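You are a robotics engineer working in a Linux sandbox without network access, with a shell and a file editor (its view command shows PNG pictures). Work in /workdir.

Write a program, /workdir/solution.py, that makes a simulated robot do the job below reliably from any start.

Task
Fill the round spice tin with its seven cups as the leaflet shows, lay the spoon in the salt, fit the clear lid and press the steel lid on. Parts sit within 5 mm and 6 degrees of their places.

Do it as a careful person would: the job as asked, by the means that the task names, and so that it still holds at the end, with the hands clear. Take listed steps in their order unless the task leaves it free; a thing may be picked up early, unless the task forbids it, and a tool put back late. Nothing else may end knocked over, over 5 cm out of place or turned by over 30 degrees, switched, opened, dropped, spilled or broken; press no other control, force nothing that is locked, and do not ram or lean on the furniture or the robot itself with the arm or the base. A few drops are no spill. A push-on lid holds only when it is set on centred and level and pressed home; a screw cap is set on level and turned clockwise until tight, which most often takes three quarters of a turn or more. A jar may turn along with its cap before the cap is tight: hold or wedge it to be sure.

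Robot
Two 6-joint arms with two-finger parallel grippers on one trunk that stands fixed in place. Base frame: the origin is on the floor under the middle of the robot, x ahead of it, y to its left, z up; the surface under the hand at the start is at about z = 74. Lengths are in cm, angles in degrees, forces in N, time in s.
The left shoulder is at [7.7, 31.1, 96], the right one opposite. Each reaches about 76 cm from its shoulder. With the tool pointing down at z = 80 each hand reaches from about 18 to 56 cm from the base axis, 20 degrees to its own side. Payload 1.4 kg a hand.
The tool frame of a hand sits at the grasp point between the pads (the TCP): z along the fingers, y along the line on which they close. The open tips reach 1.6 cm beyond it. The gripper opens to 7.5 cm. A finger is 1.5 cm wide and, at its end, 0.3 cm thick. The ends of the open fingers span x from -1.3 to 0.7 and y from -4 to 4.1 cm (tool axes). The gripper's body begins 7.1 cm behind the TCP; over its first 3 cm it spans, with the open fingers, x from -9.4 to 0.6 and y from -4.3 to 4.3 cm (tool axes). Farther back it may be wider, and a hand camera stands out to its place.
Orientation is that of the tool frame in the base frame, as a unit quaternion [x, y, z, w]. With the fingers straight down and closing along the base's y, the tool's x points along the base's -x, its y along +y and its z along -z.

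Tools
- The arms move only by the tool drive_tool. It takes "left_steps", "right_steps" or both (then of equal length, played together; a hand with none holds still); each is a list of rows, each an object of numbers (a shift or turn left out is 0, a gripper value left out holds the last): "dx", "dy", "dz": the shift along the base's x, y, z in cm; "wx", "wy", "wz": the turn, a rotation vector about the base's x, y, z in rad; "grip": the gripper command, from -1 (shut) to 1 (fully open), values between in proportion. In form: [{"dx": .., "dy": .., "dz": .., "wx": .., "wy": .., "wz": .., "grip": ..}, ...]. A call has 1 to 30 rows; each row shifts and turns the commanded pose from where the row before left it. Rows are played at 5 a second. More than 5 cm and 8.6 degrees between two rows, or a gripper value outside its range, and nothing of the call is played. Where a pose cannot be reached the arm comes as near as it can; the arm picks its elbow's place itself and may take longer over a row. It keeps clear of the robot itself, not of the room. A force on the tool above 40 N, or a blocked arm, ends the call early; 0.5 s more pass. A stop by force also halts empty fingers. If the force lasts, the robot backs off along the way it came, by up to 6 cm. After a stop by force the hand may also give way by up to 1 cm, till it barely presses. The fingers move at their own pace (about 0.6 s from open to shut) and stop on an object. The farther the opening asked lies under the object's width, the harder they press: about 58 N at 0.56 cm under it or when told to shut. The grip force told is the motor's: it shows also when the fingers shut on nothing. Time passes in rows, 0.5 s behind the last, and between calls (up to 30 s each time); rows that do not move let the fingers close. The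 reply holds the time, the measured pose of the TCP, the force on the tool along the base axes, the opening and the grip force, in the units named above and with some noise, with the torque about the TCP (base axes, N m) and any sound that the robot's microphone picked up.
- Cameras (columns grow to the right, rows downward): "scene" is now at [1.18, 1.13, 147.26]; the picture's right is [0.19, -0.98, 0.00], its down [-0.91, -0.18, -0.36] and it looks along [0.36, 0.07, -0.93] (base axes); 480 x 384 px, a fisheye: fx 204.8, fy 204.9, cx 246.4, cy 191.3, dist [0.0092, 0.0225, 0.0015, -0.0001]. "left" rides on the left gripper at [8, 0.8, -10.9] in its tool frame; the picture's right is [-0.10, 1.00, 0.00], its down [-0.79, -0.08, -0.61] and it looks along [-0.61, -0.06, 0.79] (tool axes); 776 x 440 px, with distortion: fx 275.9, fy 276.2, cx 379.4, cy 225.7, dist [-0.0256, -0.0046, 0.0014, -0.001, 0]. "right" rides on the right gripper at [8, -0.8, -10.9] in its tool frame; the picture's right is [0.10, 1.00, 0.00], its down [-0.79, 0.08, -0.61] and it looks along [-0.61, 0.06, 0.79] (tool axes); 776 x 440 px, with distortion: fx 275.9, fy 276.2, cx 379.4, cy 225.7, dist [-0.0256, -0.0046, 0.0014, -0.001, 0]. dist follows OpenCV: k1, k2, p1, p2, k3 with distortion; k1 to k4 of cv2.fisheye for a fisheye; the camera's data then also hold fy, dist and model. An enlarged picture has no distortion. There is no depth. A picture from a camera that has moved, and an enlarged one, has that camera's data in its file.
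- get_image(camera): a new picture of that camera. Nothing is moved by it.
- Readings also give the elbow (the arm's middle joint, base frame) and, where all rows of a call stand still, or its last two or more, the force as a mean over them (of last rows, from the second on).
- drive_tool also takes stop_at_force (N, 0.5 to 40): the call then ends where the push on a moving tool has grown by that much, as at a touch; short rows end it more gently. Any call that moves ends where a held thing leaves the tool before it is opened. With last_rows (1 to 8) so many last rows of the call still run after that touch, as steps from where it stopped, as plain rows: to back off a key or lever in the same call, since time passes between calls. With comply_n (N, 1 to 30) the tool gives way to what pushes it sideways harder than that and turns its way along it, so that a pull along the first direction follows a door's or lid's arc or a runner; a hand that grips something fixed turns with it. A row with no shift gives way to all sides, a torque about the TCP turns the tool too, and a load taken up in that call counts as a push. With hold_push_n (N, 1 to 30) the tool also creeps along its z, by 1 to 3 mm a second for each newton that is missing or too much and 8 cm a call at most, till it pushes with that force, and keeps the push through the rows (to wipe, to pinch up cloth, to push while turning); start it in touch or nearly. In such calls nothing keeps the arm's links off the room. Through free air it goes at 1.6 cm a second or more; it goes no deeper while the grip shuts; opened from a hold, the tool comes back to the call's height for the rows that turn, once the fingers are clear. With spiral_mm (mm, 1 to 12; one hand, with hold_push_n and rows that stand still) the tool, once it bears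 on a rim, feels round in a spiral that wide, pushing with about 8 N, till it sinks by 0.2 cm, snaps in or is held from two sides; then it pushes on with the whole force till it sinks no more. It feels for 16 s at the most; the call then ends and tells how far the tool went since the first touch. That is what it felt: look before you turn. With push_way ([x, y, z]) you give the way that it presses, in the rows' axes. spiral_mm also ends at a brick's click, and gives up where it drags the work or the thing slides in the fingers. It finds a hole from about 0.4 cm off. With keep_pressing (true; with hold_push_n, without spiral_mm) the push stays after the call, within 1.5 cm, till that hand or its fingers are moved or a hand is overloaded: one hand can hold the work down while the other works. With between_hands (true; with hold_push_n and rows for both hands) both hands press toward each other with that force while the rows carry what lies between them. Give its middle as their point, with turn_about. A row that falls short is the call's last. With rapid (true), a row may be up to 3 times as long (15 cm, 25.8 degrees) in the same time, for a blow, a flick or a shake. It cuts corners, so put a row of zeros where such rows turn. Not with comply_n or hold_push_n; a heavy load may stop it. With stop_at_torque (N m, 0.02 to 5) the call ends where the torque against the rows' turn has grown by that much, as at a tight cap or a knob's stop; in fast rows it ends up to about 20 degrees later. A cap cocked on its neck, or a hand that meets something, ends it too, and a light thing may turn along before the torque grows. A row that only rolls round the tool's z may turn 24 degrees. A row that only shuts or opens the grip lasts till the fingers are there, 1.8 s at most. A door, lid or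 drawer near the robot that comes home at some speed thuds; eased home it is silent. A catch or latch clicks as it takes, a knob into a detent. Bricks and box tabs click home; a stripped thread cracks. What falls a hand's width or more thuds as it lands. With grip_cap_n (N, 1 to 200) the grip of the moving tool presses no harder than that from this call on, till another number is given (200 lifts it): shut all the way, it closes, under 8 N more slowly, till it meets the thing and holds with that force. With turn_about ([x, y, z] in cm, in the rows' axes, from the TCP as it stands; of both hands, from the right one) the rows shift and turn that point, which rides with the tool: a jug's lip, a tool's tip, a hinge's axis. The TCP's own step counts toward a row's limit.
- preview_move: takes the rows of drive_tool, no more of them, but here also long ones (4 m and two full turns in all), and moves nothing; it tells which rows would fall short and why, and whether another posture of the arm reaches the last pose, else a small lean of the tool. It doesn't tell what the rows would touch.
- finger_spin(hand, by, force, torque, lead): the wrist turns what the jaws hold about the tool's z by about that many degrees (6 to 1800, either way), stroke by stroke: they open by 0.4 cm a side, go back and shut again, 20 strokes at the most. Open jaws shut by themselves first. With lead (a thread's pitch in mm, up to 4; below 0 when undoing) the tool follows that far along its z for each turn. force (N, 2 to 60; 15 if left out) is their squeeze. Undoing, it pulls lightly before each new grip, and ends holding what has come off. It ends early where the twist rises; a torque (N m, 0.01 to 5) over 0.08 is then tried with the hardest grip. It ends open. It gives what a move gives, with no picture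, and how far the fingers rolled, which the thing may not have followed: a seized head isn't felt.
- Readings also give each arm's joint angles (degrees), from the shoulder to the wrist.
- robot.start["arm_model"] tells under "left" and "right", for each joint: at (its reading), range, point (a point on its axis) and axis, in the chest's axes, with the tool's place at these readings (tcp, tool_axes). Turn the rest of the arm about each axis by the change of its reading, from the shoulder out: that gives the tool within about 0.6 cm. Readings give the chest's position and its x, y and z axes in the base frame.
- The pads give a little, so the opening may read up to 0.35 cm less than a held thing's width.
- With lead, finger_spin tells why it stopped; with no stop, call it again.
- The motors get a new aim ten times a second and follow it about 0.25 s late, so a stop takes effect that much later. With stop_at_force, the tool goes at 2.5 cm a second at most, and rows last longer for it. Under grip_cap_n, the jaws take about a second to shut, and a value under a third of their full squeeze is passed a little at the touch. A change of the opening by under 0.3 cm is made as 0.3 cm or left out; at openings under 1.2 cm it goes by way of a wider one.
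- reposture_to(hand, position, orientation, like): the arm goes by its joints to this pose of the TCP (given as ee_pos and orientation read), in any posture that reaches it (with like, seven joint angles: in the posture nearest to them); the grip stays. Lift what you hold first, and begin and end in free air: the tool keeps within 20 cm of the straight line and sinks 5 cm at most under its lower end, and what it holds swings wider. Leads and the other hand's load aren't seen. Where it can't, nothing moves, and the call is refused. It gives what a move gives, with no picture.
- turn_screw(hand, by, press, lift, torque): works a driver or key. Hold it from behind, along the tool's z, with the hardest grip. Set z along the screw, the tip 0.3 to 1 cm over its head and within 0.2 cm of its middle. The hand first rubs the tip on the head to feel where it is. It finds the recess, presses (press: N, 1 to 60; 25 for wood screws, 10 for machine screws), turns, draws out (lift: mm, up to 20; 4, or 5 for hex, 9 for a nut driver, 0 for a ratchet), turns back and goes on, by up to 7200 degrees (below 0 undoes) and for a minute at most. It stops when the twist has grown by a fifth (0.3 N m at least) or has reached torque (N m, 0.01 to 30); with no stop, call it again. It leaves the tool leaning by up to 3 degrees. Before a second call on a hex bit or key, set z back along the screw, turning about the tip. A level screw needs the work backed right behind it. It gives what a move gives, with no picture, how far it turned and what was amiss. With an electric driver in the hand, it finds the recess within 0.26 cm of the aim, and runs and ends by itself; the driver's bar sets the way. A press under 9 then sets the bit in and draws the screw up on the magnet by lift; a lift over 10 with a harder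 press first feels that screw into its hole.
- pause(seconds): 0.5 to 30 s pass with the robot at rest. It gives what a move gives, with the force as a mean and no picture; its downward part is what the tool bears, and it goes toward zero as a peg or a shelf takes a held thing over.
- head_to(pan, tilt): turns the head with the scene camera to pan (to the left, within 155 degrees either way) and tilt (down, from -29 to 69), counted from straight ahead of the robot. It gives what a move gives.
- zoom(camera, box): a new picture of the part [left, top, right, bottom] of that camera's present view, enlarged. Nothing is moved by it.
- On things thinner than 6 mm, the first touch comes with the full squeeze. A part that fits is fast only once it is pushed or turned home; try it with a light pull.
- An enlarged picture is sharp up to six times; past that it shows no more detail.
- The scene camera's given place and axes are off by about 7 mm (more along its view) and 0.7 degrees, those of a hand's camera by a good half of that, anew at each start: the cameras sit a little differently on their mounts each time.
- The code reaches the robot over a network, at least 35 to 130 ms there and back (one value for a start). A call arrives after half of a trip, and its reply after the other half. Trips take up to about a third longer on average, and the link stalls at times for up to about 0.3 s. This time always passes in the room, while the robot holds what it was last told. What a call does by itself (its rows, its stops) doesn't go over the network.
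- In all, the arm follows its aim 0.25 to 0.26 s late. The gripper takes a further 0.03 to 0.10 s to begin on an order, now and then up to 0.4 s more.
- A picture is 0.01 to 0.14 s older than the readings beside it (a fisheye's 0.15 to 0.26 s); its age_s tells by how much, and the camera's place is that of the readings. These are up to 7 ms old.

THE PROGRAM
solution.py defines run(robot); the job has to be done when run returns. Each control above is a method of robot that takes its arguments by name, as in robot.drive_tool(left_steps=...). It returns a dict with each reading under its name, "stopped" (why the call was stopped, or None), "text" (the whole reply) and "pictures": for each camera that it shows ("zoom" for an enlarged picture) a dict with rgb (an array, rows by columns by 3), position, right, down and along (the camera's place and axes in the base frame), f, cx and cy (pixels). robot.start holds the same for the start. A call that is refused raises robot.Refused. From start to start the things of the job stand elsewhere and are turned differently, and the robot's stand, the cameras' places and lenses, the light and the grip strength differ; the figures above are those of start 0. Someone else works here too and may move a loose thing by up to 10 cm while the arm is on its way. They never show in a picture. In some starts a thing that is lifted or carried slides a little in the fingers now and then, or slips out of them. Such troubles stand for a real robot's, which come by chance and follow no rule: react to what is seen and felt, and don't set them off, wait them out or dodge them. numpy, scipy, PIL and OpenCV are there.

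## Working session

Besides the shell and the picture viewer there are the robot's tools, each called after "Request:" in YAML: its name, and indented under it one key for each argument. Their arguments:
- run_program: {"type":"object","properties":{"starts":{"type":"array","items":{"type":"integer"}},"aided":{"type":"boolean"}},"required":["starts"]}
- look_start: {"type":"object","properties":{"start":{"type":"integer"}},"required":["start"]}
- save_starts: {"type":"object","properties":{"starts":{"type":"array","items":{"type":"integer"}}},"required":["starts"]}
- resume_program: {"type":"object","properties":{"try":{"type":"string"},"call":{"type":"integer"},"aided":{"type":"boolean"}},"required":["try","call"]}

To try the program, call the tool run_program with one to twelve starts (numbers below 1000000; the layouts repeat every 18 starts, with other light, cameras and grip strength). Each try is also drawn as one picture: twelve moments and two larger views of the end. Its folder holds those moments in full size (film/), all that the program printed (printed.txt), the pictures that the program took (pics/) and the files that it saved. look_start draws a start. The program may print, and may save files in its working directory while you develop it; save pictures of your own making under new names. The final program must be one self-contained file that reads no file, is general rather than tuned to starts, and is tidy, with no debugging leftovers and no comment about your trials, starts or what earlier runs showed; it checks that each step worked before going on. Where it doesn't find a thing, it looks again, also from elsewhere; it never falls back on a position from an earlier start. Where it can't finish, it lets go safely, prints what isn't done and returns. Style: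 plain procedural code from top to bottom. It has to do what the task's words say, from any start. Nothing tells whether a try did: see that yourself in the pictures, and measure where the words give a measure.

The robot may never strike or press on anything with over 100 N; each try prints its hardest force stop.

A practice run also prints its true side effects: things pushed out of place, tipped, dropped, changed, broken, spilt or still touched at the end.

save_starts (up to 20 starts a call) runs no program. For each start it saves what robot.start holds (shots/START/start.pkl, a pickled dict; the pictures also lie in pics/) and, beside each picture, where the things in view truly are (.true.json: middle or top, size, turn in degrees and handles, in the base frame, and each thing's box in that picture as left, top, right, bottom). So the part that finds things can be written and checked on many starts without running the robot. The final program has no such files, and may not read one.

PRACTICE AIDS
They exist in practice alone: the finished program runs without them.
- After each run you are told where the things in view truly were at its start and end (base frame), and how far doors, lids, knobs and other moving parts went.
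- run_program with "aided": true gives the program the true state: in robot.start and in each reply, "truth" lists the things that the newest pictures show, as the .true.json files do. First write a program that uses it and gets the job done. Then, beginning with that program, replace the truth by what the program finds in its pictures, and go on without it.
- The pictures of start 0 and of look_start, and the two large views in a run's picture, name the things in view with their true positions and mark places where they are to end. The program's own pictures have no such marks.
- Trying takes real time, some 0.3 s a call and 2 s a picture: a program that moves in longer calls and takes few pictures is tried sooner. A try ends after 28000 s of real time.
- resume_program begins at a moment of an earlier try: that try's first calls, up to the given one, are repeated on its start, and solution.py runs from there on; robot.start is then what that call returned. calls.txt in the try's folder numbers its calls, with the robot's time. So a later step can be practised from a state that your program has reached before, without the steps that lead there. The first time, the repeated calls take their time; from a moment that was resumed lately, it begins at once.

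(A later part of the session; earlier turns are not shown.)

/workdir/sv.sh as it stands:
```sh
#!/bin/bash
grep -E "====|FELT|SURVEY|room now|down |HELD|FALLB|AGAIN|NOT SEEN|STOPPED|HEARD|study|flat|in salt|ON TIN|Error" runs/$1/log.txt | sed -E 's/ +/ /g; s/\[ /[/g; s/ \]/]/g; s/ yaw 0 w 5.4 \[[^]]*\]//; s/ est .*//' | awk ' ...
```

Request:
run_program:
  starts: [86,87,88,89,72,76,80,82,83,84]

```text
start 86: the program ran to its end; ended at 1207 s after 962 calls; force stops 0; side effects: none; picture: runs/034_start86/film.png
truly, at the start (base frame, cm): round spice tin middle [48.5, -12.0, 77.4], turned -90.0 degrees; salt cup middle [45.0, 7.5, 76.8], turned -90.0 degrees; turmeric cup middle [44.0, 14.9, 76.8], turned -15.0 degrees; chilli cup middle [64.4, 12.3, 76.0], turned 76.0 degrees; fennel cup middle [54.0, 7.5, 76.8], turned -90.0 degrees; mustard cup middle [38.4, 31.3, 76.7], turned 94.0 degrees; coriander cup middle [48.0, 27.4, 76.8], turned -22.0 degrees; cumin cup middle [61.2, 26.1, 76.4], turned -12.0 degrees; little spice spoon middle [34.7, 0.2, 74.4], turned -91.0 degrees; clear inner lid middle [38.6, -61.5, 75.5], turned -74.0 degrees; spice tin lid middle [36.8, -36.4, 76.1], turned 37.0 degrees; square beech board middle [45.0, 16.5, 74.4], turned -90.0 degrees; grey drying mat middle [46.9, -44.1, 74.2], turned -90.0 degrees
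truly, at the end (base frame, cm): round spice tin middle [48.5, -12.0, 77.4], turned -90.0 degrees; salt cup middle [48.6, -12.0, 76.3], turned -116.0 degrees; turmeric cup middle [54.3, -12.0, 76.3], turned -74.0 degrees; fennel cup middle [45.7, -6.8, 76.3], turned -26.0 degrees; mustard cup middle [42.9, -12.2, 76.3], turned 3.0 degrees; coriander cup middle [45.7, -16.9, 76.3], turned -54.0 degrees; little spice spoon middle [48.6, -12.1, 76.9], turned -89.0 degrees; spice tin lid middle [48.5, -12.0, 81.4], turned 72.0 degrees; grey drying mat middle [46.9, -44.1, 74.2], turned -90.0 degrees
Done.

start 87: the program ran to its end; ended at 1497 s after 1127 calls; force stops 0; side effects: none; picture: runs/034_start87/film.png
truly, at the start (base frame, cm): round spice tin middle [50.5, -8.3, 77.4], turned -94.0 degrees; salt cup middle [46.1, 10.5, 76.8], turned 111.0 degrees; turmeric cup middle [44.2, 24.3, 76.8], turned -60.0 degrees; chilli cup middle [59.0, 30.5, 76.8], turned -90.0 degrees; fennel cup middle [59.0, 12.5, 76.8], turned -90.0 degrees; mustard cup middle [38.3, 33.8, 76.8], turned 51.0 degrees; coriander cup middle [50.6, 34.2, 76.8], turned 77.0 degrees; cumin cup middle [67.2, 21.3, 76.0], turned 179.0 degrees; little spice spoon middle [35.6, 11.6, 74.8], turned -64.0 degrees; clear inner lid middle [50.3, -55.6, 75.5], turned -148.0 degrees; spice tin lid middle [56.3, -30.9, 76.1], turned 88.0 degrees; grey drying mat middle [51.2, -39.2, 74.2], turned -92.0 degrees; square beech board middle [50.0, 21.5, 74.4], turned -90.0 degrees
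truly, at the end (base frame, cm): round spice tin middle [50.5, -8.2, 77.4], turned -94.0 degrees; salt cup middle [50.6, -8.2, 76.3], turned 92.0 degrees; turmeric cup middle [56.4, -8.2, 76.3], turned -79.0 degrees; chilli cup middle [53.5, -3.3, 76.3], turned -122.0 degrees; mustard cup middle [44.8, -8.2, 76.3], turned 9.0 degrees; coriander cup middle [47.7, -13.1, 76.3], turned 111.0 degrees; little spice spoon middle [50.5, -8.3, 76.9], turned -90.0 degrees; clear inner lid middle [50.6, -8.3, 79.3], turned -90.0 degrees; spice tin lid middle [50.5, -8.2, 81.4], turned 113.0 degrees; grey drying mat middle [51.2, -39.2, 74.2], turned -92.0 degrees
Done.

start 88: the program ran to its end; ended at 925 s after 744 calls; force stops 0; side effects: none; picture: runs/034_start88/film.png
truly, at the start (base frame, cm): round spice tin middle [43.5, -2.0, 77.4], turned -90.0 degrees; salt cup middle [40.0, 17.5, 76.8], turned -90.0 degrees; turmeric cup middle [31.0, 26.5, 76.8], turned -90.0 degrees; chilli cup middle [58.2, 33.4, 76.0], turned -98.0 degrees; fennel cup middle [49.0, 17.5, 76.8], turned -90.0 degrees; mustard cup middle [52.0, 42.1, 76.5], turned 122.0 degrees; coriander cup middle [41.5, 25.6, 76.8], turned 87.0 degrees; cumin cup middle [56.7, 24.4, 76.0], turned -158.0 degrees; little spice spoon middle [34.1, 14.2, 75.2], turned 75.0 degrees; clear inner lid middle [34.2, -47.6, 75.5], turned 66.0 degrees; spice tin lid middle [44.5, -24.3, 76.1], turned 88.0 degrees; square beech board middle [40.0, 26.5, 74.4], turned -90.0 degrees; grey drying mat middle [39.4, -32.6, 74.2], turned -92.0 degrees
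truly, at the end (base frame, cm): round spice tin middle [43.5, -2.0, 77.4], turned -90.0 degrees; salt cup middle [43.5, -2.0, 76.3], turned -100.0 degrees; turmeric cup middle [49.3, -2.0, 76.3], turned -27.0 degrees; chilli cup middle [46.4, 2.9, 76.3], turned -55.0 degrees; fennel cup middle [40.6, 2.8, 76.3], turned -134.0 degrees; mustard cup middle [37.8, -2.1, 76.3], turned 105.0 degrees; coriander cup middle [40.7, -7.1, 76.3], turned -29.0 degrees; little spice spoon middle [43.5, -2.0, 76.9], turned -90.0 degrees; clear inner lid middle [43.5, -2.0, 79.3], turned 132.0 degrees; spice tin lid middle [43.5, -2.0, 81.4], turned 103.0 degrees; grey drying mat middle [39.4, -32.6, 74.2], turned -92.0 degrees; square beech board middle [40.0, 26.5, 74.4], turned -90.0 degrees
Done.

start 89: the program ran to its end; ended at 1171 s after 939 calls; force stops 0; side effects: none; picture: runs/034_start89/film.png
truly, at the start (base frame, cm): round spice tin middle [48.5, -17.0, 77.4], turned -90.0 degrees; salt cup middle [45.1, 5.3, 76.8], turned -92.0 degrees; turmeric cup middle [36.0, 19.9, 76.8], turned -125.0 degrees; chilli cup middle [62.3, 12.6, 76.0], turned -126.0 degrees; fennel cup middle [54.1, 5.1, 76.8], turned -92.0 degrees; mustard cup middle [38.8, 28.2, 76.8], turned -53.0 degrees; coriander cup middle [46.2, 15.5, 76.8], turned -70.0 degrees; cumin cup middle [54.3, 14.1, 76.8], turned -92.0 degrees; little spice spoon middle [31.3, 2.4, 75.2], turned -124.0 degrees; clear inner lid middle [43.5, -64.2, 75.5], turned 134.0 degrees; spice tin lid middle [46.0, -37.8, 76.1], turned 175.0 degrees; square beech board middle [45.3, 14.3, 74.4], turned -92.0 degrees; grey drying mat middle [47.7, -46.8, 74.2], turned -88.0 degrees
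truly, at the end (base frame, cm): round spice tin middle [48.5, -17.0, 77.4], turned -90.0 degrees; salt cup middle [48.5, -17.1, 76.3], turned -122.0 degrees; turmeric cup middle [54.3, -17.0, 76.3], turned 157.0 degrees; fennel cup middle [45.7, -11.9, 76.3], turned -21.0 degrees; mustard cup middle [42.8, -17.1, 76.3], turned -138.0 degrees; coriander cup middle [45.7, -22.0, 76.3], turned -81.0 degrees; cumin cup middle [51.6, -22.0, 76.3], turned 65.0 degrees; little spice spoon middle [48.6, -17.2, 76.9], turned -90.0 degrees; spice tin lid middle [48.5, -17.0, 81.4], turned -160.0 degrees; grey drying mat middle [47.7, -46.8, 74.2], turned -88.0 degrees
Done.

start 72: the program ran to its end; ended at 1250 s after 1006 calls; force stops 0; side effects: none; picture: runs/034_start72/film.png
truly, at the start (base frame, cm): round spice tin middle [43.5, -12.0, 77.4], turned -90.0 degrees; salt cup middle [27.2, 22.9, 76.8], turned -97.0 degrees; turmeric cup middle [37.8, 16.3, 76.8], turned 177.0 degrees; chilli cup middle [59.4, 26.2, 76.0], turned -12.0 degrees; fennel cup middle [49.0, 7.5, 76.8], turned -90.0 degrees; mustard cup middle [27.6, 31.8, 76.5], turned 11.0 degrees; coriander cup middle [49.8, 27.8, 76.8], turned -106.0 degrees; cumin cup middle [51.0, 17.7, 76.8], turned 158.0 degrees; little spice spoon middle [27.7, 3.9, 75.2], turned 149.0 degrees; clear inner lid middle [34.7, -56.6, 75.5], turned 24.0 degrees; spice tin lid middle [46.3, -33.1, 76.1], turned 89.0 degrees; grey drying mat middle [41.4, -41.5, 74.2], turned -91.0 degrees; square beech board middle [40.0, 16.5, 74.4], turned -90.0 degrees; spice tin leaflet middle [72.5, -15.3, 87.3], turned -88.0 degrees
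truly, at the end (base frame, cm): round spice tin middle [43.5, -12.0, 77.4], turned -90.0 degrees; salt cup middle [43.4, -11.9, 76.3], turned -141.0 degrees; turmeric cup middle [49.2, -12.0, 76.3], turned 105.0 degrees; fennel cup middle [40.6, -7.0, 76.3], turned -12.0 degrees; mustard cup middle [37.9, -12.0, 76.3], turned -83.0 degrees; cumin cup middle [46.5, -17.0, 76.3], turned -50.0 degrees; little spice spoon middle [43.5, -11.9, 76.9], turned -92.0 degrees; spice tin lid middle [43.5, -12.0, 81.4], turned 24.0 degrees; grey drying mat middle [41.4, -41.5, 74.2], turned -91.0 degrees
Done.

start 76: the program ran to its end; ended at 1154 s after 876 calls; force stops 0; side effects: none; picture: runs/034_start76/film.png
truly, at the start (base frame, cm): round spice tin middle [43.5, -7.0, 77.4], turned -90.0 degrees; salt cup middle [25.2, 21.7, 76.6], turned 74.0 degrees; turmeric cup middle [49.9, 37.2, 76.5], turned -21.0 degrees; chilli cup middle [56.2, 28.6, 76.4], turned -114.0 degrees; fennel cup middle [49.0, 12.5, 76.8], turned -90.0 degrees; mustard cup middle [30.2, 32.1, 76.8], turned -147.0 degrees; coriander cup middle [38.8, 21.2, 76.8], turned 44.0 degrees; cumin cup middle [57.4, 14.9, 76.0], turned -79.0 degrees; little spice spoon middle [30.2, 6.4, 75.0], turned -117.0 degrees; clear inner lid middle [30.8, -51.6, 75.5], turned 17.0 degrees; spice tin lid middle [44.8, -28.9, 76.1], turned 94.0 degrees; square beech board middle [40.0, 21.5, 74.4], turned -90.0 degrees; grey drying mat middle [40.7, -37.8, 74.2], turned -86.0 degrees; spice tin leaflet middle [73.7, -8.1, 87.3], turned -90.0 degrees
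truly, at the end (base frame, cm): round spice tin middle [43.5, -7.0, 77.4], turned -90.0 degrees; salt cup middle [43.5, -7.1, 76.3], turned -44.0 degrees; turmeric cup middle [49.2, -7.1, 76.3], turned -50.0 degrees; chilli cup middle [46.4, -1.9, 76.3], turned -71.0 degrees; fennel cup middle [40.6, -2.1, 76.3], turned -125.0 degrees; mustard cup middle [37.8, -7.0, 76.3], turned -85.0 degrees; coriander cup middle [40.7, -12.0, 76.3], turned 0.0 degrees; cumin cup middle [46.4, -12.1, 76.3], turned -143.0 degrees; little spice spoon middle [43.6, -7.3, 76.9], turned -90.0 degrees; clear inner lid middle [43.6, -7.0, 79.3], turned -171.0 degrees; spice tin lid middle [43.5, -7.0, 81.4], turned 123.0 degrees; grey drying mat middle [40.7, -37.8, 74.2], turned -86.0 degrees
Done.

start 80: the program ran to its end; ended at 1007 s after 829 calls; force stops 0; side effects: none; picture: runs/034_start80/film.png
truly, at the start (base frame, cm): round spice tin middle [42.0, -10.3, 77.4], turned -91.0 degrees; salt cup middle [40.0, 12.5, 76.8], turned -90.0 degrees; turmeric cup middle [28.5, 21.2, 76.8], turned 93.0 degrees; chilli cup middle [58.6, 21.7, 76.0], turned -122.0 degrees; fennel cup middle [49.0, 12.5, 76.8], turned -90.0 degrees; mustard cup middle [37.6, 22.9, 76.8], turned 61.0 degrees; coriander cup middle [46.5, 30.6, 76.8], turned -142.0 degrees; cumin cup middle [49.0, 21.5, 76.8], turned -90.0 degrees; little spice spoon middle [30.2, 11.2, 75.2], turned -76.0 degrees; clear inner lid middle [30.6, -53.3, 75.5], turned 88.0 degrees; spice tin lid middle [45.9, -32.3, 76.1], turned 92.0 degrees; grey drying mat middle [41.4, -40.9, 74.2], turned -88.0 degrees; square beech board middle [40.0, 21.5, 74.4], turned -90.0 degrees
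truly, at the end (base frame, cm): round spice tin middle [42.0, -10.3, 77.4], turned -91.0 degrees; salt cup middle [42.0, -10.3, 76.3], turned -100.0 degrees; turmeric cup middle [47.7, -10.4, 76.3], turned 170.0 degrees; fennel cup middle [39.4, -5.3, 76.3], turned -125.0 degrees; mustard cup middle [36.3, -10.2, 76.3], turned 78.0 degrees; cumin cup middle [44.8, -15.4, 76.3], turned -147.0 degrees; little spice spoon middle [42.0, -10.3, 76.9], turned -90.0 degrees; spice tin lid middle [42.0, -10.3, 81.4], turned 32.0 degrees; grey drying mat middle [41.4, -40.9, 74.2], turned -88.0 degrees
Done.

start 82: the program ran to its end; ended at 1295 s after 1005 calls; force stops 0; side effects: none; picture: runs/034_start82/film.png
truly, at the start (base frame, cm): round spice tin middle [35.4, -14.4, 77.4], turned -83.0 degrees; salt cup middle [32.6, 1.7, 76.6], turned -6.0 degrees; turmeric cup middle [23.1, 15.4, 76.8], turned 154.0 degrees; chilli cup middle [44.0, 25.5, 76.8], turned -90.0 degrees; fennel cup middle [44.0, 7.5, 76.8], turned -90.0 degrees; mustard cup middle [25.4, 29.8, 76.8], turned -132.0 degrees; coriander cup middle [34.1, 23.0, 76.8], turned 93.0 degrees; cumin cup middle [44.0, 16.5, 76.8], turned -90.0 degrees; little spice spoon middle [20.1, 3.9, 75.0], turned 152.0 degrees; clear inner lid middle [28.6, -58.4, 75.5], turned 85.0 degrees; spice tin lid middle [41.6, -40.2, 76.1], turned 82.0 degrees; square beech board middle [35.0, 16.5, 74.4], turned -90.0 degrees; grey drying mat middle [35.7, -48.0, 74.2], turned -98.0 degrees; spice tin leaflet middle [69.3, -15.4, 87.3], turned -96.0 degrees
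truly, at the end (base frame, cm): round spice tin middle [35.4, -14.4, 77.4], turned -83.0 degrees; salt cup middle [35.6, -14.3, 76.3], turned -112.0 degrees; turmeric cup middle [41.3, -14.4, 76.3], turned 10.0 degrees; chilli cup middle [38.5, -9.4, 76.3], turned -106.0 degrees; fennel cup middle [32.7, -9.3, 76.3], turned -19.0 degrees; mustard cup middle [29.9, -14.4, 76.3], turned -50.0 degrees; coriander cup middle [32.6, -19.2, 76.3], turned 130.0 degrees; cumin cup middle [38.5, -19.5, 76.3], turned -142.0 degrees; little spice spoon middle [35.7, -14.3, 76.9], turned -90.0 degrees; spice tin lid middle [35.4, -14.4, 81.4], turned 117.0 degrees; grey drying mat middle [35.7, -48.0, 74.2], turned -98.0 degrees
Done.

start 83: the program ran to its end; ended at 1059 s after 879 calls; force stops 0; side effects: none; picture: runs/034_start83/film.png
truly, at the start (base frame, cm): round spice tin middle [42.2, -7.8, 77.4], turned -90.0 degrees; salt cup middle [45.1, 13.9, 76.8], turned 178.0 degrees; turmeric cup middle [30.4, 37.1, 76.5], turned 118.0 degrees; chilli cup middle [55.4, 28.9, 76.5], turned 22.0 degrees; fennel cup middle [59.2, 17.0, 76.0], turned -157.0 degrees; mustard cup middle [44.2, 38.4, 76.0], turned 91.0 degrees; coriander cup middle [31.3, 20.5, 76.8], turned -26.0 degrees; cumin cup middle [49.0, 21.5, 76.8], turned -90.0 degrees; little spice spoon middle [32.8, 11.5, 75.2], turned -128.0 degrees; clear inner lid middle [41.3, -52.6, 75.5], turned 168.0 degrees; spice tin lid middle [46.3, -30.5, 76.1], turned 93.0 degrees; grey drying mat middle [42.0, -39.3, 74.2], turned -87.0 degrees; square beech board middle [40.0, 21.5, 74.4], turned -90.0 degrees
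truly, at the end (base frame, cm): round spice tin middle [42.2, -7.7, 77.4], turned -90.0 degrees; salt cup middle [42.2, -7.9, 76.3], turned 153.0 degrees; turmeric cup middle [48.0, -7.8, 76.3], turned 36.0 degrees; mustard cup middle [36.6, -7.8, 76.3], turned 79.0 degrees; coriander cup middle [39.4, -12.6, 76.3], turned -143.0 degrees; cumin cup middle [45.2, -12.5, 76.3], turned -154.0 degrees; little spice spoon middle [42.1, -7.9, 76.9], turned -90.0 degrees; clear inner lid middle [42.1, -7.8, 79.3], turned -169.0 degrees; spice tin lid middle [42.2, -7.7, 81.4], turned 8.0 degrees; grey drying mat middle [42.0, -39.3, 74.2], turned -87.0 degrees
Done.

start 84: the program ran to its end; ended at 1130 s after 864 calls; force stops 0; side effects: none; picture: runs/034_start84/film.png
truly, at the start (base frame, cm): round spice tin middle [37.9, -24.8, 77.4], turned -89.0 degrees; salt cup middle [35.0, -2.5, 76.8], turned -90.0 degrees; turmeric cup middle [27.9, 5.0, 76.8], turned 104.0 degrees; chilli cup middle [44.0, 15.5, 76.8], turned -90.0 degrees; fennel cup middle [44.0, -2.5, 76.8], turned -90.0 degrees; mustard cup middle [27.4, 16.0, 76.8], turned -94.0 degrees; coriander cup middle [35.9, 22.4, 76.4], turned -13.0 degrees; cumin cup middle [48.7, 7.0, 76.8], turned -34.0 degrees; little spice spoon middle [21.7, -8.1, 74.5], turned 162.0 degrees; clear inner lid middle [36.4, -68.9, 75.5], turned -113.0 degrees; spice tin lid middle [42.0, -46.5, 76.1], turned 90.0 degrees; square beech board middle [35.0, 6.5, 74.4], turned -90.0 degrees; spice tin leaflet middle [69.3, -25.3, 87.3], turned -83.0 degrees; grey drying mat middle [37.2, -55.0, 74.2], turned -90.0 degrees
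truly, at the end (base frame, cm): round spice tin middle [37.9, -24.8, 77.4], turned -89.0 degrees; salt cup middle [38.0, -24.8, 76.3], turned -119.0 degrees; turmeric cup middle [43.6, -24.9, 76.3], turned 24.0 degrees; chilli cup middle [40.8, -20.0, 76.3], turned -90.0 degrees; fennel cup middle [35.2, -20.0, 76.3], turned -135.0 degrees; mustard cup middle [32.2, -24.8, 76.3], turned -159.0 degrees; coriander cup middle [35.1, -29.6, 76.3], turned -27.0 degrees; cumin cup middle [40.7, -29.8, 76.3], turned -149.0 degrees; little spice spoon middle [38.1, -24.9, 76.9], turned -91.0 degrees; spice tin lid middle [37.9, -24.8, 81.4], turned 125.0 degrees; grey drying mat middle [37.2, -55.0, 74.2], turned -90.0 degrees
Done.
```

```bash
cd /workdir; for d in runs/034_*; do echo "## $d moves: $(grep -c '====' $d/log.txt) $(tail -1 $d/log.txt | cut -c12-)"; grep -E "HELD|FALLB|AGAIN|NOT SEEN|STOPPED|FAILED|Error|lid down|in salt" $d/log.txt | sed -E 's/ +/ /g' | cut -c1-130; grep "SURVEY \[" $d/log.txt | tail -1 | sed -E 's/ +/ /g; s/\[ /[/g; s/ \]/]/g; s/\] 0\.[0-9]+/]/g' | cut -c30-; done
```

```text
## runs/034_start72 moves: 16  END mem 378 cpu 136.81
 658.5 v109 NOT SEEN 0.10 [-0.93 0.03 0.45]
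 658.5 v110 NOT SEEN 0.33 [-0.18 2.04 0.76]
 971.0 v165 in salt?
1219.4 v207 lid down [-0.23 0.09 0.3 ] [0.55 0.09] 0.39 [-3.6, -2.6, 0.5]
.79 80.8] sal [-0.1 0.19] fen [-0.06 0.06] chi [0.18 0.] tur [-0.02 -0.] cum [0.11 0.01] cor [-0.08 0.01] mus [0.07 0.03]
## runs/034_start76 moves: 13  END mem 375 cpu 116.84
 342.7 v51 STOPPED stopped in row 8 (left hand): the held thing left the tool; the commanded pose is now the measured one [5.6, -2
 838.4 v133 in salt?
1122.6 v179 lid down [-0.25 0.06 0.35] [ 0.55 -0.13] 0.44 [0.2, 1.0, 4.1]
 80.8] sal [-0.03 -0.05] fen [-0.04 -0.02] chi [0.05 0.2] tur [-0.08 -0.12] cum [-0.05 -0.15] cor [-0.03 -0.01] mus [0.01 0.03] 1.00
## runs/034_start80 moves: 12  END mem 369 cpu 117.95
 553.3 v107 STOPPED stopped in row 28 (left hand): the held thing left the tool; the commanded pose is now the measured one [1.9, 
 726.0 v139 in salt?
 976.4 v182 lid down [-0.05 0.04 0.02] [0.21 0.08] 0.05 [-0.5, -1.5, 0.8]
.81 80.8] sal [0.01 0.07] fen [0.23 0.08] chi [0.13 -0.] tur [-0.03 -0.07] cum [-0.02 -0.08] cor [-0.01 0.03] mus [-0.02 0.06] 1.00
## runs/034_start82 moves: 16  END mem 381 cpu 149.96
 661.6 v112 STOPPED stopped in row 3 (right hand): the held thing left the tool; the commanded pose is now the measured one [4.7, 
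 896.8 v150 in salt?
1009.9 v157 in salt?
1264.5 v195 lid down [-0.02 -0.07 -0.01] [-0.31 0.14] 0.04 [0.0, -0.4, -0.8]
.75 80.8] sal [0.17 0.09] fen [0.14 0.12] chi [0.22 0.05] tur [0.12 -0.04] cum [0.22 -0.13] cor [0.07 0.11] mus [0.21 0.] 1.00
## runs/034_start83 moves: 13  END mem 363 cpu 117.01
 776.5 v141 in salt?
1028.1 v184 lid down [-0.18 0.05 0.14] [0.26 0.35] 0.21 [-0.4, 0.4, 0.5]
97 80.8] sal [-0.06 -0.09] fen [-0.13 0.] chi [0.17 -0.04] tur [-0.06 -0.05] cum [0.05 0.16] cor [0.02 0.02] mus [0.04 -0.02]
## runs/034_start84 moves: 13  END mem 379 cpu 182.76
 643.6 v129 in salt?
 707.6 v134 HELD UP 1.68
 727.5 v135 in salt?
 845.1 v142 in salt?
1100.6 v181 lid down [-0.17 0.05 0.06] [ 0.18 -0.35] 0.12 [-1.1, -0.5, -0.5]
.48 80.8] sal [0.07 -0.03] fen [0.05 -0.13] chi [-0. -0.07] tur [-0.03 -0.09] cum [-0.06 -0.07] 1.00 cor [0.05 0.13] mus [0.01 -0.] 1.00
## runs/034_start86 moves: 15  END mem 377 cpu 142.22
 883.2 v151 NOT SEEN 0.44 [-0.05 0.15 0.02]
 903.7 v154 in salt?
1175.9 v195 lid down [ 0.14 -0.05 -0.24] [-0.68 -0.48] -0.11 [4.6, 2.5, 0.2]
.76 80.8] sal [0.06 0.03] fen [0.05 0.25] chi [0.14 0.1] tur [0.08 -0.07] cum [0.07 -0.1] 1.00 cor [0.02 0.09] mus [0.05 -0.1]
## runs/034_start87 moves: 18  END mem 378 cpu 167.21
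1113.3 v164 in salt?
1213.2 v170 in salt?
1465.6 v208 lid down [ 0.01 0.01 -0.17] [-0.09 0.33] -0.11 [0.0, -0.2, -2.1]
9 80.8] sal [0.06 0.07] fen [-0.14 0.15] chi [0.12 0.01] tur [0.19 0.03] cum [0.13 0.08] 1.00 cor [0.08 0.08] mus [-0.01 -0.01] 1.00
## runs/034_start88 moves: 11  END mem 358 cpu 128.01
 552.3 v117 in salt?
 665.3 v123 in salt?
 892.8 v162 lid down [-0.11 -0.03 0.16] [0.2 0.13] 0.19 [-0.2, -1.0, -0.9]
 80.8] sal [0.03 0.06] fen [-0.11 -0.15] chi [0. -0.04] tur [0.1 -0.03] cum [0.14 -0.05] cor [0.02 -0.14] mus [-0.03 -0.14] 1.00
## runs/034_start89 moves: 15  END mem 377 cpu 135.21
 61.6 v5 STOPPED stopped in row 3 (right hand): the held thing left the tool; the commanded pose is now the measured one [-8.5, -8
 871.6 v145 in salt?
1140.6 v189 lid down [ 0.2 -0.1 -0.22] [ 0.1 -0.95] -0.08 [-3.6, -1.6, 0.9]
.6 80.8] sal [0.07 -0.06] fen [0.09 0.14] chi [0.19 0.05] tur [0.12 -0.05] cum [0.22 -0.06] cor [0.08 -0.] mus [-0.02 -0.01]
```

```bash
cd /workdir && cat src/70_spoon.py src/40_plan.py
```

```text
# ---------------------------------------------------------------- the spoon

SPOON_MIDDLE = np.array([(HANDLE_END - BOWL_R) / 2, 0, 0])
# With the bowl behind the fingers a picture can't tell the spoon's distance, so its depth in them is kept.
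BOWL_HIDDEN = {"slides": np.array([0.6, 0.15, 0.04, 0, 7, 0])}
SPOON_HOLDS = [new_hold("spoon", hand, 2 * HANDLE_HALF, pitch, np.array([0, 0, END_Z - depth]), yaw,
                        np.array([2.2, 0, 0]), odd=(0.5 - depth) * 1.2 + yaw / 2000) | sight
               for hand in HANDS for yaw, sight in ((0, {}), (180, BOWL_HIDDEN))
               for pitch in range(-10, 50, 5) for depth in (0.5, 0.3)]
END_HOLDS = [new_hold("spoon", hand, BOWL_R + HANDLE_END, pitch, np.array([x, 0, END_Z - 0.5]), yaw, SPOON_MIDDLE)
             for hand in HANDS for yaw in (-90, 90) for pitch in range(-30, 50, 5) for x in (-0.1, 0.3)]
BOWL_HOLDS = [new_hold("spoon", hand, 2 * BOWL_R, pitch, np.array([0, 0, END_Z - 0.6]), yaw, odd=0.35)
              for hand in HANDS for yaw in (-150, -30, 0, 30, 150, 180) for pitch in range(-40, 50, 10)]


def spoon_place(w):
    """The station where the spoon lies in the middle of the salt."""
    place = w["cups"]["salt"]["centre"] - SALT_DEPTH * UP + SPOON_H * UP - spin(SPOON_BEARING) @ SPOON_MIDDLE
    return dict(new_station(place, spin(SPOON_BEARING), 0.7), place=place)


def come_to_rest(w, spoon):
    """The spoon, slid along the head camera's line of sight to where it rests on the table or the board.
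    Away from the board's edge it lies flat."""
    eye, on_board = w["lens"]["scene"]["position"] - w["head_error"], beyond_board(w, outline_of(spoon)[:, 0]) < 0
    if tilt_of(spoon) < 16 and on_board.all() == on_board.any():
        spoon = dict(spoon, rot=spin(bearing(spoon["rot"][:, 0])))
    for z in np.arange(TABLE_Z, TABLE_Z + 4, 0.05):
        centre = eye + (spoon["centre"] - eye) * (z - eye[2]) / (spoon["centre"][2] - eye[2])
        points = outline_of(dict(spoon, centre=centre))[:, 0]
        if (points[:, 2] > TABLE_Z + BOARD_H * (beyond_board(w, points) < -0.3) - 0.1).all():
            break
    return dict(spoon, centre=centre)


def spoon_viewpoints(w, spoon):
    """Up to four (arm, position, turn) from which a hand's camera sees the spoon, each from another side.
    Those that look along the handle come first."""
    looks, offs = [hold for hold in SPOON_HOLDS[::2] if 14 < angle(hold["rot"][2], -UP) < 41], np.arange(-80, 81, 20)
    station = new_station(spoon["centre"] + 5.5 * UP, [spin(bearing(spoon["rot"][:, 0]) + off) for off in offs], 6)
    rooms, chosen = rate(w, looks, station)["rooms"], []
    scores = np.minimum(rooms, 0.3) - np.abs(offs) / 150 - [[abs(look["rot"][0, 2] + 0.5) / 2] for look in looks]
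    for k, j in zip(*np.unravel_index(np.argsort(-scores, axis=None), scores.shape)):
        pos, rot = tool_pose(looks[k], station["centre"], station["turns"][j])
        if rooms[k, j] > 0 and all(angle(rot[:, 1], other[:, 1]) > 35 for _, _, other in chosen):
            chosen.append((w[looks[k]["hand"]], pos, rot))
    return chosen[:4]


def study_spoon(w, spoon):
    """The spoon with its tilt, which only a hand's camera can tell; None if that doesn't find it."""
    yaw = bearing(spoon["rot"][:, 0])
    for arm, pos, rot in spoon_viewpoints(w, spoon):
        dbg("study", arm["hand"], wrap(yaw_of(rot) - yaw), angle(rot[:, 2], -UP))  #DBG
        park(w, w[arm["other"]])
        if not travel(w, arm, pos, rot):
            return None
        if len(arm["fingers"]) < 4:
            sight_fingers(w, arm)
        view = hand_view(w, arm, around(spoon, (3, 3, 2, 0, 0, 0)))
        bowls = [bowl for bowl in grey_patches(view, spoon["centre"], 8) if apart(bowl, spoon["centre"]) < 4]
        seen = fit_spoon(view, bowls[:2], (yaw - 12, yaw + 12), 1.8)
        if seen:
            spoon = come_to_rest(w, dict(seen, centre=spoon["centre"]))
            correct(arm, dict(seen, rot=spoon["rot"]), spoon)
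            dbg("spoon", spoon["centre"] + spoon["rot"] @ (SPOON_MIDDLE - 0.45 * UP), "yaw", bearing(spoon["rot"][:, 0]), "pitch/roll", np.degrees(np.arcsin(spoon["rot"][2, :2])))  #DBG
            return spoon
    w["no spoon"].append(spoon["centre"])
    return None


def move_spoon(w):
    """Take the spoon to the salt, or first lay it where another grip can take it there."""
    spoon, w["spoon"] = w["spoon"], None
    inside = in_tin(w, spoon["centre"])
    spoon = spoon if inside else study_spoon(w, spoon)
    if not spoon:
        return
    stops = free_stops(w, HANDLE_END, SPOON_H, 1.6)
    start = dict(new_station(spoon["centre"], spoon["rot"], 0.9 if inside else 1.8), by_touch=not inside)
    awkward = bool(w["failed"]) or tilt_of(spoon) > 20 or rate(w, SPOON_HOLDS, start)["room"].max() < 0.15
    move = plan_move(w, SPOON_HOLDS + (END_HOLDS + BOWL_HOLDS) * int(awkward), start, spoon_place(w), stops)
    show_move(w, "little spice spoon", move)  #DBG
    if take(w, move, spoon, 15):
        deliver(w, move, stops, set_in_tin, ((4.8, 0.15), (2.4, 0.1)), -0.2 * heading(SPOON_BEARING))
    else:
        let_go(w, w[move["hold"]["hand"]], start)


def find_spoon_again(w, plan):
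    """Find the spoon at its place; else in the salt, maybe caught on the rim by either end; else outside."""
    if not find_cups(w, plan):
        return False
    place, salt = spoon_place(w), w["cups"]["salt"]["centre"] + (SPOON_H - SALT_DEPTH) * UP
    spoon = fit_thing(plan, new_thing("spoon", place["place"], place["turns"][0]), (0.6, 0.6, 0.1, 0, 0, 14))
    dbg("flat?", spoon["cover"], spoon["centre"] - place["place"], bearing(spoon["rot"][:, 0]))  #DBG
    if spoon["cover"] < 0.6 or not lies_right(spoon, w["cups"]["salt"]):
        guesses = [new_thing("spoon", salt + lift * UP - (SPOON_MIDDLE[0] - out) * heading(yaw),
                             spin(yaw) @ turn([0, pitch, 0]))
                   for yaw in range(0, 360, 30) for pitch, lift, out in ((0, 0, 0), (-0.5, 0.2, 0.5), (0.45, 1.5, -0.9))]
        spoon = best_fit(plan, guesses, (0.6, 0.7, 0.1, 5, 6, 18), 0.68)
        dbg("in salt?", *([spoon["cover"], spoon["centre"] - place["place"], bearing(spoon["rot"][:, 0]), tilt_of(spoon)] if spoon else []))  #DBG
    w["spoon"] = spoon
    return bool(spoon) or find_spoon(w, plan)


def lies_right(spoon, under):
    """Whether the spoon lies level, turned as the leaflet shows, and centred on the thing under it."""
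    middle = spoon["centre"] + spoon["rot"] @ SPOON_MIDDLE
    return (apart(middle, under["centre"]) < 0.42 and tilt_of(spoon) < 12
            and abs(wrap(bearing(spoon["rot"][:, 0]) - SPOON_BEARING)) < 6)


def lay_spoon(w):
    """Lay the spoon in the salt, looking after each move, and slide back any cup that this has pushed."""
    for moves_left in range(10, -1, -1):
        if not survey(w, find_spoon_again):
            break
        astray = first_astray(w)
        if not astray and lies_right(w["spoon"], w["tin"]):
            return True
        if not moves_left:
            break
        if astray and lies_right(w["spoon"], w["cups"]["salt"]):
            slide_cup(w, astray)
        else:
            move_spoon(w)
    return False


# ---------------------------------------------------------------- choosing a grip
# A hold is a thing as it lies in a hand's tool axes. A station is a place where a thing is taken or
# set down: its "centre", the "turns" that it may have there and the fingers' "spare" opening.
# A station in or on the tin also has the thing's final "place".

def new_hold(kind, hand, width, pitch, point, yaw=0, at=ZERO, odd=0):
    """The hold with this point of the tool at a point of the thing, and the tool so pitched and turned.
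    odd: how much room, in cm, it must gain to be worth choosing."""
    rot = tool_turn(yaw, pitch).T
    return dict(new_thing(kind, point - rot @ at, rot), hand=hand, width=width, pivot=at,
                odd=odd + ((pitch - 15) / 80) ** 2)


def new_station(centre, turns, spare):
    return {"centre": centre, "turns": np.reshape(turns, (-1, 3, 3)), "spare": spare}


def grip_point(pitch, inset, depth):
    """The point, in tool axes, that lies depth above the fingers' ends and inset from their straight edge."""
    return np.array([EDGE_X - inset, 0, END_Z]) + depth * UP @ tool_turn(0, pitch)


def tool_pose(hold, centre, rot):
    """The tool's pose that has a held thing at this pose."""
    tool = rot @ hold["rot"].T
    return centre - tool @ hold["centre"], tool


def any_heading(rot):
    return swing(UP, rot[:, 2]) @ np.array([spin(yaw) for yaw in range(-180, 180, 5)])


def finger_points(gap):
    """Points on the outer faces of both fingers."""
    return np.array([[x, side * (gap / 2 + finger_thickness(back)), END_Z - back]
                     for back in (0, 0.45, 0.9, 1.3, 1.8, 2.3, 2.7, 3.1, 3.6, 4.4, 5.5, 7) for side in (-1, 1)
                     for x in np.linspace(EDGE_X, EDGE_X - max(END_WIDTH + WIDENS * back, 1.5), 3 if back < 2 else 5)])


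CAMERA_POINTS = [[x, y, z] for x in (7.3, 10.1) for y in (-2, 0, 2) for z in (-13.2, -11.8, -10.4)]
BODY_POINTS = np.array([[x, y, z] for x in (-9.4, -6, -3, 0.6) for y in (-4.3, 0, 4.3) for z in (-7.1, -10)]
                       + CAMERA_POINTS)


def obstacles(w, at):
    """What the hand must miss near a place: (top's centre, inner radius, outer radius, margin).
    A wall round the place counts as thick, so that no finger can straddle it."""
    within = in_tin(w, at)
    things = [(w["tin"]["centre"], TIN_R - 0.18, TIN_R, 0.1 if within else 0.8)]
    things += [(cup["centre"] + CUP_R * size(level(cup["rot"][:, 2])) * UP, CUP_R - CUP_WALL, CUP_R,
                0 if within and in_tin(w, cup["centre"]) else 0.6) for cup in w["cups"].values()]
    return [(top, inner, outer + 1.5, margin) if apart(top, at) < outer else (top, -9, outer, margin)
            for top, inner, outer, margin in things if apart(top, at) < outer + 17]


def distance_to(beside, above):
    return np.where((beside > 0) & (above > 0), np.hypot(beside, above), np.maximum(beside, above)).min(1)


def ease(w, arm, pos, rot, hand, things):
    """How much room, in cm, each pose leaves to the things, the trunk and the ends of the arm's reach.
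    The camera must also stay where the trunk doesn't block its view."""
    error = usual_offset(arm)
    reach = np.minimum(inverse(arm, pos - error, rot)[1], inverse(arm, pos - error + 5 * UP, rot)[1] + 3)
    result, near = (reach - 8) / 30 - 9 * (reach < 1), reach >= 1
    points = np.float32(pos[near, None] + hand @ rot[near].transpose(0, 2, 1))
    height, ahead = points[..., 2] - TABLE_Z, points[..., 0] - error[0] - TRUNK_X
    rooms = [result[near], height[:, -len(BODY_POINTS):].min(1) - BOARD_H - 1, height.min(1) + 0.4,
             distance_to(beyond_board(w, points), height - BOARD_H) + 0.4,
             (distance_to(ahead, height - TRUNK_H) - 1.8) / 3, (ahead[:, -len(CAMERA_POINTS):].min(1) + 1.5) / 3]
    for top, inner, outer, margin in things:
        out = np.hypot(points[..., 0] - top[0], points[..., 1] - top[1])
        rooms.append(distance_to(np.maximum(out - outer, inner - out), points[..., 2] - top[2]) - margin)
    result[near] = np.min(rooms, 0)
    return result


def rate(w, holds, station):
    """The station, with the room that each hold leaves in each turn, and with each hold's best turn."""
    things, rooms, best = obstacles(w, station["centre"]), [], []
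    for hold in holds:
        arm, hand = w[hold["hand"]], np.r_[finger_points(hold["width"] + station["spare"]), BODY_POINTS]
        pos, rot = tool_pose(hold, station["centre"], station["turns"])
        rooms.append(ease(w, arm, pos, rot, hand, things))
        best.append(np.argmax(np.minimum(rooms[-1], 0.8) + rot[:, :, 1] @ np.cross(UP, unit(pos[0] - arm["shoulder"])) / 50))
    rooms = np.array(rooms)
    return dict(station, rooms=rooms, room=np.minimum(rooms[range(len(holds)), best], 0.6), rots=station["turns"][best])


def free_stops(w, radius, height, spare):
    """Stations where a thing of this radius and height can stand clear of the others."""
    others = [(cup["centre"], CUP_R) for cup in w["cups"].values()] + [(w["tin"]["centre"], TIN_R)]
    if w["spoon"]:
        others.append((w["spoon"]["centre"], HANDLE_END))
    return [new_station(spot + height * UP, any_heading(np.eye(3)), spare) for spot in w["spots"]
            if all(apart(spot, centre) > radius + r + 1.8 for centre, r in others)]


def best_move(holds, start, end):
    """The hold that leaves most room at both of two rated stations, with those stations and that room."""
    room = np.minimum(start["room"], end["room"])
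    k = np.argmax(room + 2 * np.minimum(room, 0) - [hold["odd"] for hold in holds])
    return {"hold": holds[k], "room": room[k],
            "start": dict(start, rot=start["rots"][k]), "end": dict(end, rot=end["rots"][k])}


def plan_move(w, holds, start, end, stops):
    """The move from start to end or, if no one grip suits both, to the best stop on the way.
    Grips like one that has failed at this start count for less."""
    failed = [hold for hold, centre in w["failed"] if apart(centre, start["centre"]) < 1]
    start, end = rate(w, holds, start), rate(w, holds, end)
    start["room"] -= [0.4 * sum(hold["hand"] == bad["hand"] and size(hold["rot"] - bad["rot"]) < 0.3 for bad in failed)
                      for hold in holds]
    move = best_move(holds, start, end)
    room = move["room"] + 0.1
    if room < min(start["room"].max(), end["room"].max(), 0.3):
        for stop in sorted(stops, key=lambda stop: apart(stop["centre"], end["centre"])):
            stop = rate(w, holds, stop)
            if holds[0]["turns"][2]:
                legs = [np.minimum(stop["rooms"], other["room"][:, None]).max(0) for other in (start, end)]
                suits = sum(np.roll(np.minimum(*legs), k) for k in range(-4, 5))
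                stop = rate(w, holds, dict(stop, turns=stop["turns"][[suits.argmax()]]))
            first = best_move(holds, start, stop)
            least = np.sort([first["room"], best_move(holds, stop, end)["room"]]) @ [0.9, 0.1]
            if least > room:
                move, room = first, least + 0.03
    return move
```

```bash
cd /workdir && for d in runs/034_* runs/030_*; do echo "$d $(grep 'flat?' $d/log.txt | tail -1 | sed -E 's/ +/ /g' | cut -d' ' -f3-)"; done; for s in 76 80 82 89; do echo "## $s"; grep -E "====|STOPPED|fix|held " runs/034_start$s/log.txt | grep -B4 -A1 STOPPED | sed -E 's/ +/ /g' | cut -c1-150; done
```

```text
runs/034_start72 flat? 0.75 [ 0.12 -0.04 -0.01] -92.49
runs/034_start76 v152 flat? 0.77 [ 0.1 -0.16 0. ] -90.33
runs/034_start80 v155 flat? 0.76 [ 0. -0.08 0.02] -90.27
runs/034_start82 flat? 0.74 [ 0.09 -0.01 -0.03] -90.43
runs/034_start83 v155 flat? 0.69 [-0.08 -0.07 0.01] -90.15
runs/034_start84 v156 flat? 0.74 [ 0.14 -0.09 -0.04] -91.28
runs/034_start86 flat? 0.76 [ 0.06 -0.15 0. ] -90.38
runs/034_start87 flat? 0.71 [-0.2 -0.01 0.04] -87.50
runs/034_start88 v137 flat? 0.78 [-0.02 -0.01 0.02] -89.19
runs/034_start89 flat? 0.73 [-0.02 -0.05 0.02] -88.83
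runs/030_start55 flat? 0.76 [ 0.05 -0.12 0.01] -90.18
runs/030_start57 v153 flat? 0.71 [-0.09 0.19 0.01] -89.24
runs/030_start59 flat? 0.72 [-0.06 -0.03 0.01] -88.58
runs/030_start61 flat? 0.76 [ 0.06 -0. -0. ] -90.77
runs/030_start63 flat? 0.71 [0.15 0.1 0.03] -90.45
runs/030_start67 flat? 0.71 [ 0.03 -0.09 0. ] -91.67
runs/030_start74 flat? 0.69 [-0.01 0.04 0.01] -92.57
runs/030_start78 flat? 0.72 [0. 0.02 0.03] -91.95
## 76
 324.4 v49 fix [-0.03 0.16 -0.02] [-0.04 -0.08 0.01] cover 1.00
 325.7 v50 fix [ 0.01 0.04 -0.02] [ 0.03 0.08 -0.01] cover 1.00
 339.6 v51 held [ 0.1 -0. 0.08] [0.47 0.14 0. ] cover 0.99 5.37
stopped in row 8 (left hand): the held thing left the 
 342.7 v51 STOPPED stopped in row 8 (left hand): the held thing left the tool; the commanded pose is now the measured one [5.6, -2.4, 0.4]
 354.1 v52 ==== chilli cup left pitch 35 yaw 0 w 5.4 [-0.77 0. 0.86] room 0.26 [56.9 25.4 78. ] -5 -> [46.21 -2.44 78.6 ] 35 TIN
## 80
 524.6 v104 fix [-0. -0. -0.02] [-0.18 0.08 -0. ] cover 1.00
 526.9 v105 fix [-0.02 0.17 0.02] [ 0.02 -0.03 0. ] cover 1.00
 532.2 v106 fix [ 0.04 -0.13 -0. ] [ 0.05 -0.04 -0. ] cover 1.00
 545.2 v107 held [-0.09 0.01 -0.2 ] [-0. -0.33 0. ] cover 0.99 5.24
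 553.3 v107 STOPPED stopped in row 28 (left hand): the held thing left the tool; the commanded pose is now the measured one [1.9, -1.9, -0.9]
 574.5 v108 ==== coriander cup right pitch 5 yaw 0 w 5.4 [-0.33 0. 0.7 ] room 0.31 [ 28.61 -18.74 78. ] 30 -> [ 38.24 -15.76 78.6 ] 55 TIN
## 82
 626.2 v109 ==== coriander cup right pitch 5 yaw 0 w 5.4 [-0.33 0. 0.7 ] room 0.31 [31.32 5.75 78.8 ] 55 -> [ 33.67 -19.73 78.6 ] 55 TIN
 640.5 v110 fix [-0.02 0.26 -0.44] [ 0.68 0.01 -0. ] cover 1.00
 646.1 v111 fix [0.11 0.01 0.03] [-0.08 0.17 -0. ] cover 0.99
 649.7 v112 fix [-0.05 -0.03 -0.01] [-0.08 -0.05 -0. ] cover 0.99
 661.6 v112 STOPPED stopped in row 3 (right hand): the held thing left the tool; the commanded pose is now the measured one [4.7, 5.3, 0.0]
 679.9 v113 ==== coriander cup left pitch 15 yaw 0 w 5.4 [0.22 0. 0.73] room 0.60 [31.92 5.47 78.8 ] -45 -> [36.01 6.56 78.8 ] -40 STOP
## 89
 15.2 v1 ==== salt cup right pitch 25 yaw 0 w 5.4 [0.07 0. 0.78] room 0.60 [45.4 5.7 78.8] 40 -> [ 48.77 -16.42 78.6 ] 15 TIN
 42.5 v3 fix [0.31 0.4 0. ] [ 0.08 -0.22 -0. ] cover 0.97
 47.9 v4 fix [-0.03 0.02 -0.04] [-0.2 -0.19 -0. ] cover 0.98
 50.2 v5 fix [ 0.02 -0.06 0.04] [-0.05 -0.01 0. ] cover 0.98
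 61.6 v5 STOPPED stopped in row 3 (right hand): the held thing left the tool; the commanded pose is now the measured one [-8.5, -8.1, -0.7]
 80.2 v6 ==== salt cup right pitch 40 yaw 0 w 5.4 [-0.13 0. 0.91] room 0.60 [45.45 5.42 78.8 ] 40 -> [ 48.72 -16.4 78.6 ] 15 TIN
```

```bash
cd /workdir && ./sv.sh 034_start87 60 0 150 | grep -v "SURVEY\|room now" | tail -38; echo; ./sv.sh 034_start84 60 0 150 | grep -v "SURVEY" | tail -26
```

```text
 184.6 v23 ==== fennel cup right pitch 30 room 0.58 [36.25 -2.21 78.] 35 -> [46.97 -3.62 78.6] 110 TIN
 253.8 v41 down [0.07 0.03 0.]
 274.3 v42 ==== fennel cup right pitch 30 yaw 0 w 4.0 [0.08 0. 0.99] room 0.60 [47.22 -3.37 78.3] 105 -> [46.91 -3.6 78.3] 105 TIN
 350.7 v53 ==== chilli cup left pitch 20 room 0.60 [57.9 30.14 78.8] 0 -> [36.14 -1.92 78.] -45 STOP
 415.5 v59 ==== chilli cup right pitch 35 room 0.40 [36.4 -1.78 78.] 35 -> [52.74 -3.61 78.6] 50 TIN
 473.2 v73 down [-0.01 -0.01 -0.05]
 493.5 v74 ==== turmeric cup left pitch 40 room 0.25 [43.17 23.84 78.8] -10 -> [55.51 -8.57 78.6] -30 TIN
 552.6 v87 down [0.02 0.05 -0.21]
 575.3 v88 ==== fennel cup right pitch 35 yaw 0 w 4.0 [0.11 0. 1.03] room 0.60 [47.15 -3.83 78.3] 90 -> [46.97 -3.62 78.3] 90 TIN
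 645.4 v97 ==== cumin cup left pitch 40 room 0.60 [66.29 21.05 78.] -10 -> [36.3 -9.93 78.] -35 STOP
 723.3 v104 ==== cumin cup right pitch 0 room 0.19 [37.16 -10.26 78.] 10 -> [52.7 -13.55 78.6] 120 TIN
 783.9 v119 down [0.09 -0. 0.]
 804.4 v120 ==== coriander cup left pitch 20 room 0.60 [49.53 33.82 78.8] 5 -> [36.32 -10.08 78.] -10 STOP
 872.7 v125 ==== coriander cup right pitch 5 room 0.36 [37.09 -10.15 78.] 5 -> [46.94 -13.55 78.6] 50 TIN
 934.6 v139 down [0.05 0.03 -0.]
 954.6 v140 ==== mustard cup left pitch 20 room 0.60 [37.23 33.3 78.8] 5 -> [36.23 -10.01 78.] -15 STOP
1023.1 v146 ==== mustard cup right pitch 25 room 0.45 [36.68 -9.7 78.] 25 -> [44.09 -8.58 79.4] 0 TIN
1094.0 v162 down [0.05 -0.05 0.01]
1113.3 v164 flat? 0.28 [-0.78 0.57 -0.06] -90.63
1113.3 v164 in salt?
1113.3 v164 study left 0.00 30.00
1142.4 v165 ==== little spice spoon left pitch 5 yaw 0 w 0.8 [2.19 0. 0.91] room 0.39 [34.16 12.24 74.95] -62 -> [49.1 11.55 75.7] -90 STOP
1166.8 v168 FELT 0.09 [-0.29 0.67 1.] [-1.1, 1.0, 6.6]
1213.2 v170 flat? 0.28 [-0.7 0.67 -0.02] -105.48
1213.2 v170 in salt?
1213.2 v170 study left 0.00 30.00
1239.6 v171 ==== little spice spoon left pitch 45 yaw 0 w 0.8 [1.56 0. -0.46] room 0.33 [49.57 11.24 75.65] -91 -> [49.84 -7.34 77.35] -90 TIN
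1259.5 v174 FELT 0.06 [0.12 1.48 1.] [-1.1, 1.4, 2.6]
1301.5 v181 down [0.03 0.02 -0.13]
1323.7 v182 flat? 0.71 [-0.2 -0.01 0.04] -87.50
1323.7 v183 ==== clear inner lid right pitch 15 yaw 0 w 2.0 [0.16 0. 2.18] room 0.60 [49.89 -55.97 75.08] -30 -> [49.8 -8.59 78.7] 25 TIN
1389.8 v196 down [0.05 -0.05 -0.13]
1409.1 v197 ON TIN 0.71 [0.15 -0.03 -0.08] 0.40 True
1409.1 v198 ==== spice tin lid right pitch 20 yaw 0 w 2.0 [0.22 0. 2.21] room 0.60 [55.84 -31.24 75.69] 0 -> [49.78 -8.58 81.25] 25 TIN
1465.6 v208 lid down [0.01 0.01 -0.17] [-0.09 0.33] -0.11 [0.0, -0.2, -2.1]
1473.4 v208 HEARD snap
1496.5 v209 ON TIN 0.94 [0.04 0.03 -0.3] 0.32 True

 643.6 v129 flat? 0.30 [-0.77 0.16 -0.02] -106.85
 643.6 v129 in salt?
 643.6 v129 study left 40.00 30.00
 677.5 v131 ==== little spice spoon left pitch 45 yaw 90 w 4.4 [0.3 1.15 1.1] room 0.07 [24.4 -8.18 74.85] 165 -> [41.32 -2.52 75.7] -180 STOP
 707.6 v134 HELD UP 1.68
 727.5 v135 flat? 0.32 [-0.2 0.71 -0.01] -106.53
 727.5 v135 in salt?
 727.5 v135 study left 40.00 30.00
 755.7 v137 ==== little spice spoon left pitch -10 yaw -180 w 0.8 [-2.17 0. 0.92] room 0.03 [24.42 -8.16 74.85] 165 -> [31.75 16.44 75.7] -125 STOP
 799.2 v140 FELT -0.04 [-0.43 0.17 1.] [-0.7, 2.6, 5.7]
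 845.1 v142 flat? 0.33 [-0.24 0.74 -0.03] -105.13
 845.1 v142 in salt?
 845.1 v142 study left -180.00 25.00
 868.6 v143 ==== little spice spoon right pitch 10 yaw -180 w 0.8 [-2.17 0. 1.48] room 0.27 [31.69 16.53 75.65] -126 -> [39.64 -23.29 77.35] -90 TIN
 907.1 v146 FELT 0.23 [-0.44 -0.73 1.] [-0.4, 1.4, 4.6]
 929.7 v149 room now 0.26 short 0.45 -90.00
 948.8 v155 down [-0.03 -0. 0.03]
 968.0 v156 flat? 0.74 [0.14 -0.09 -0.04] -91.28
 968.0 v157 ==== clear inner lid right pitch 0 yaw 0 w 2.0 [0. 0. 2.2] room 0.58 [38.05 -68.41 75.08] 45 -> [39.59 -24.48 78.7] 10 TIN
1006.9 v163 room now 0.60 short 0.15 40.00
1031.0 v170 down [-0.04 0.06 0.08]
1048.8 v171 ON TIN 0.74 [-0.2 0.15 0.21] 0.28 True
1048.8 v172 ==== spice tin lid right pitch 0 yaw 0 w 2.0 [0. 0. 2.25] room 0.60 [43.8 -46.32 75.63] -25 -> [39.67 -24.54 81.25] 10 TIN
1100.6 v181 lid down [-0.17 0.05 0.06] [0.18 -0.35] 0.12 [-1.1, -0.5, -0.5]
1104.9 v181 HEARD snap
1130.2 v182 ON TIN 0.92 [-0.14 0.08 0.01] 0.08 True
```

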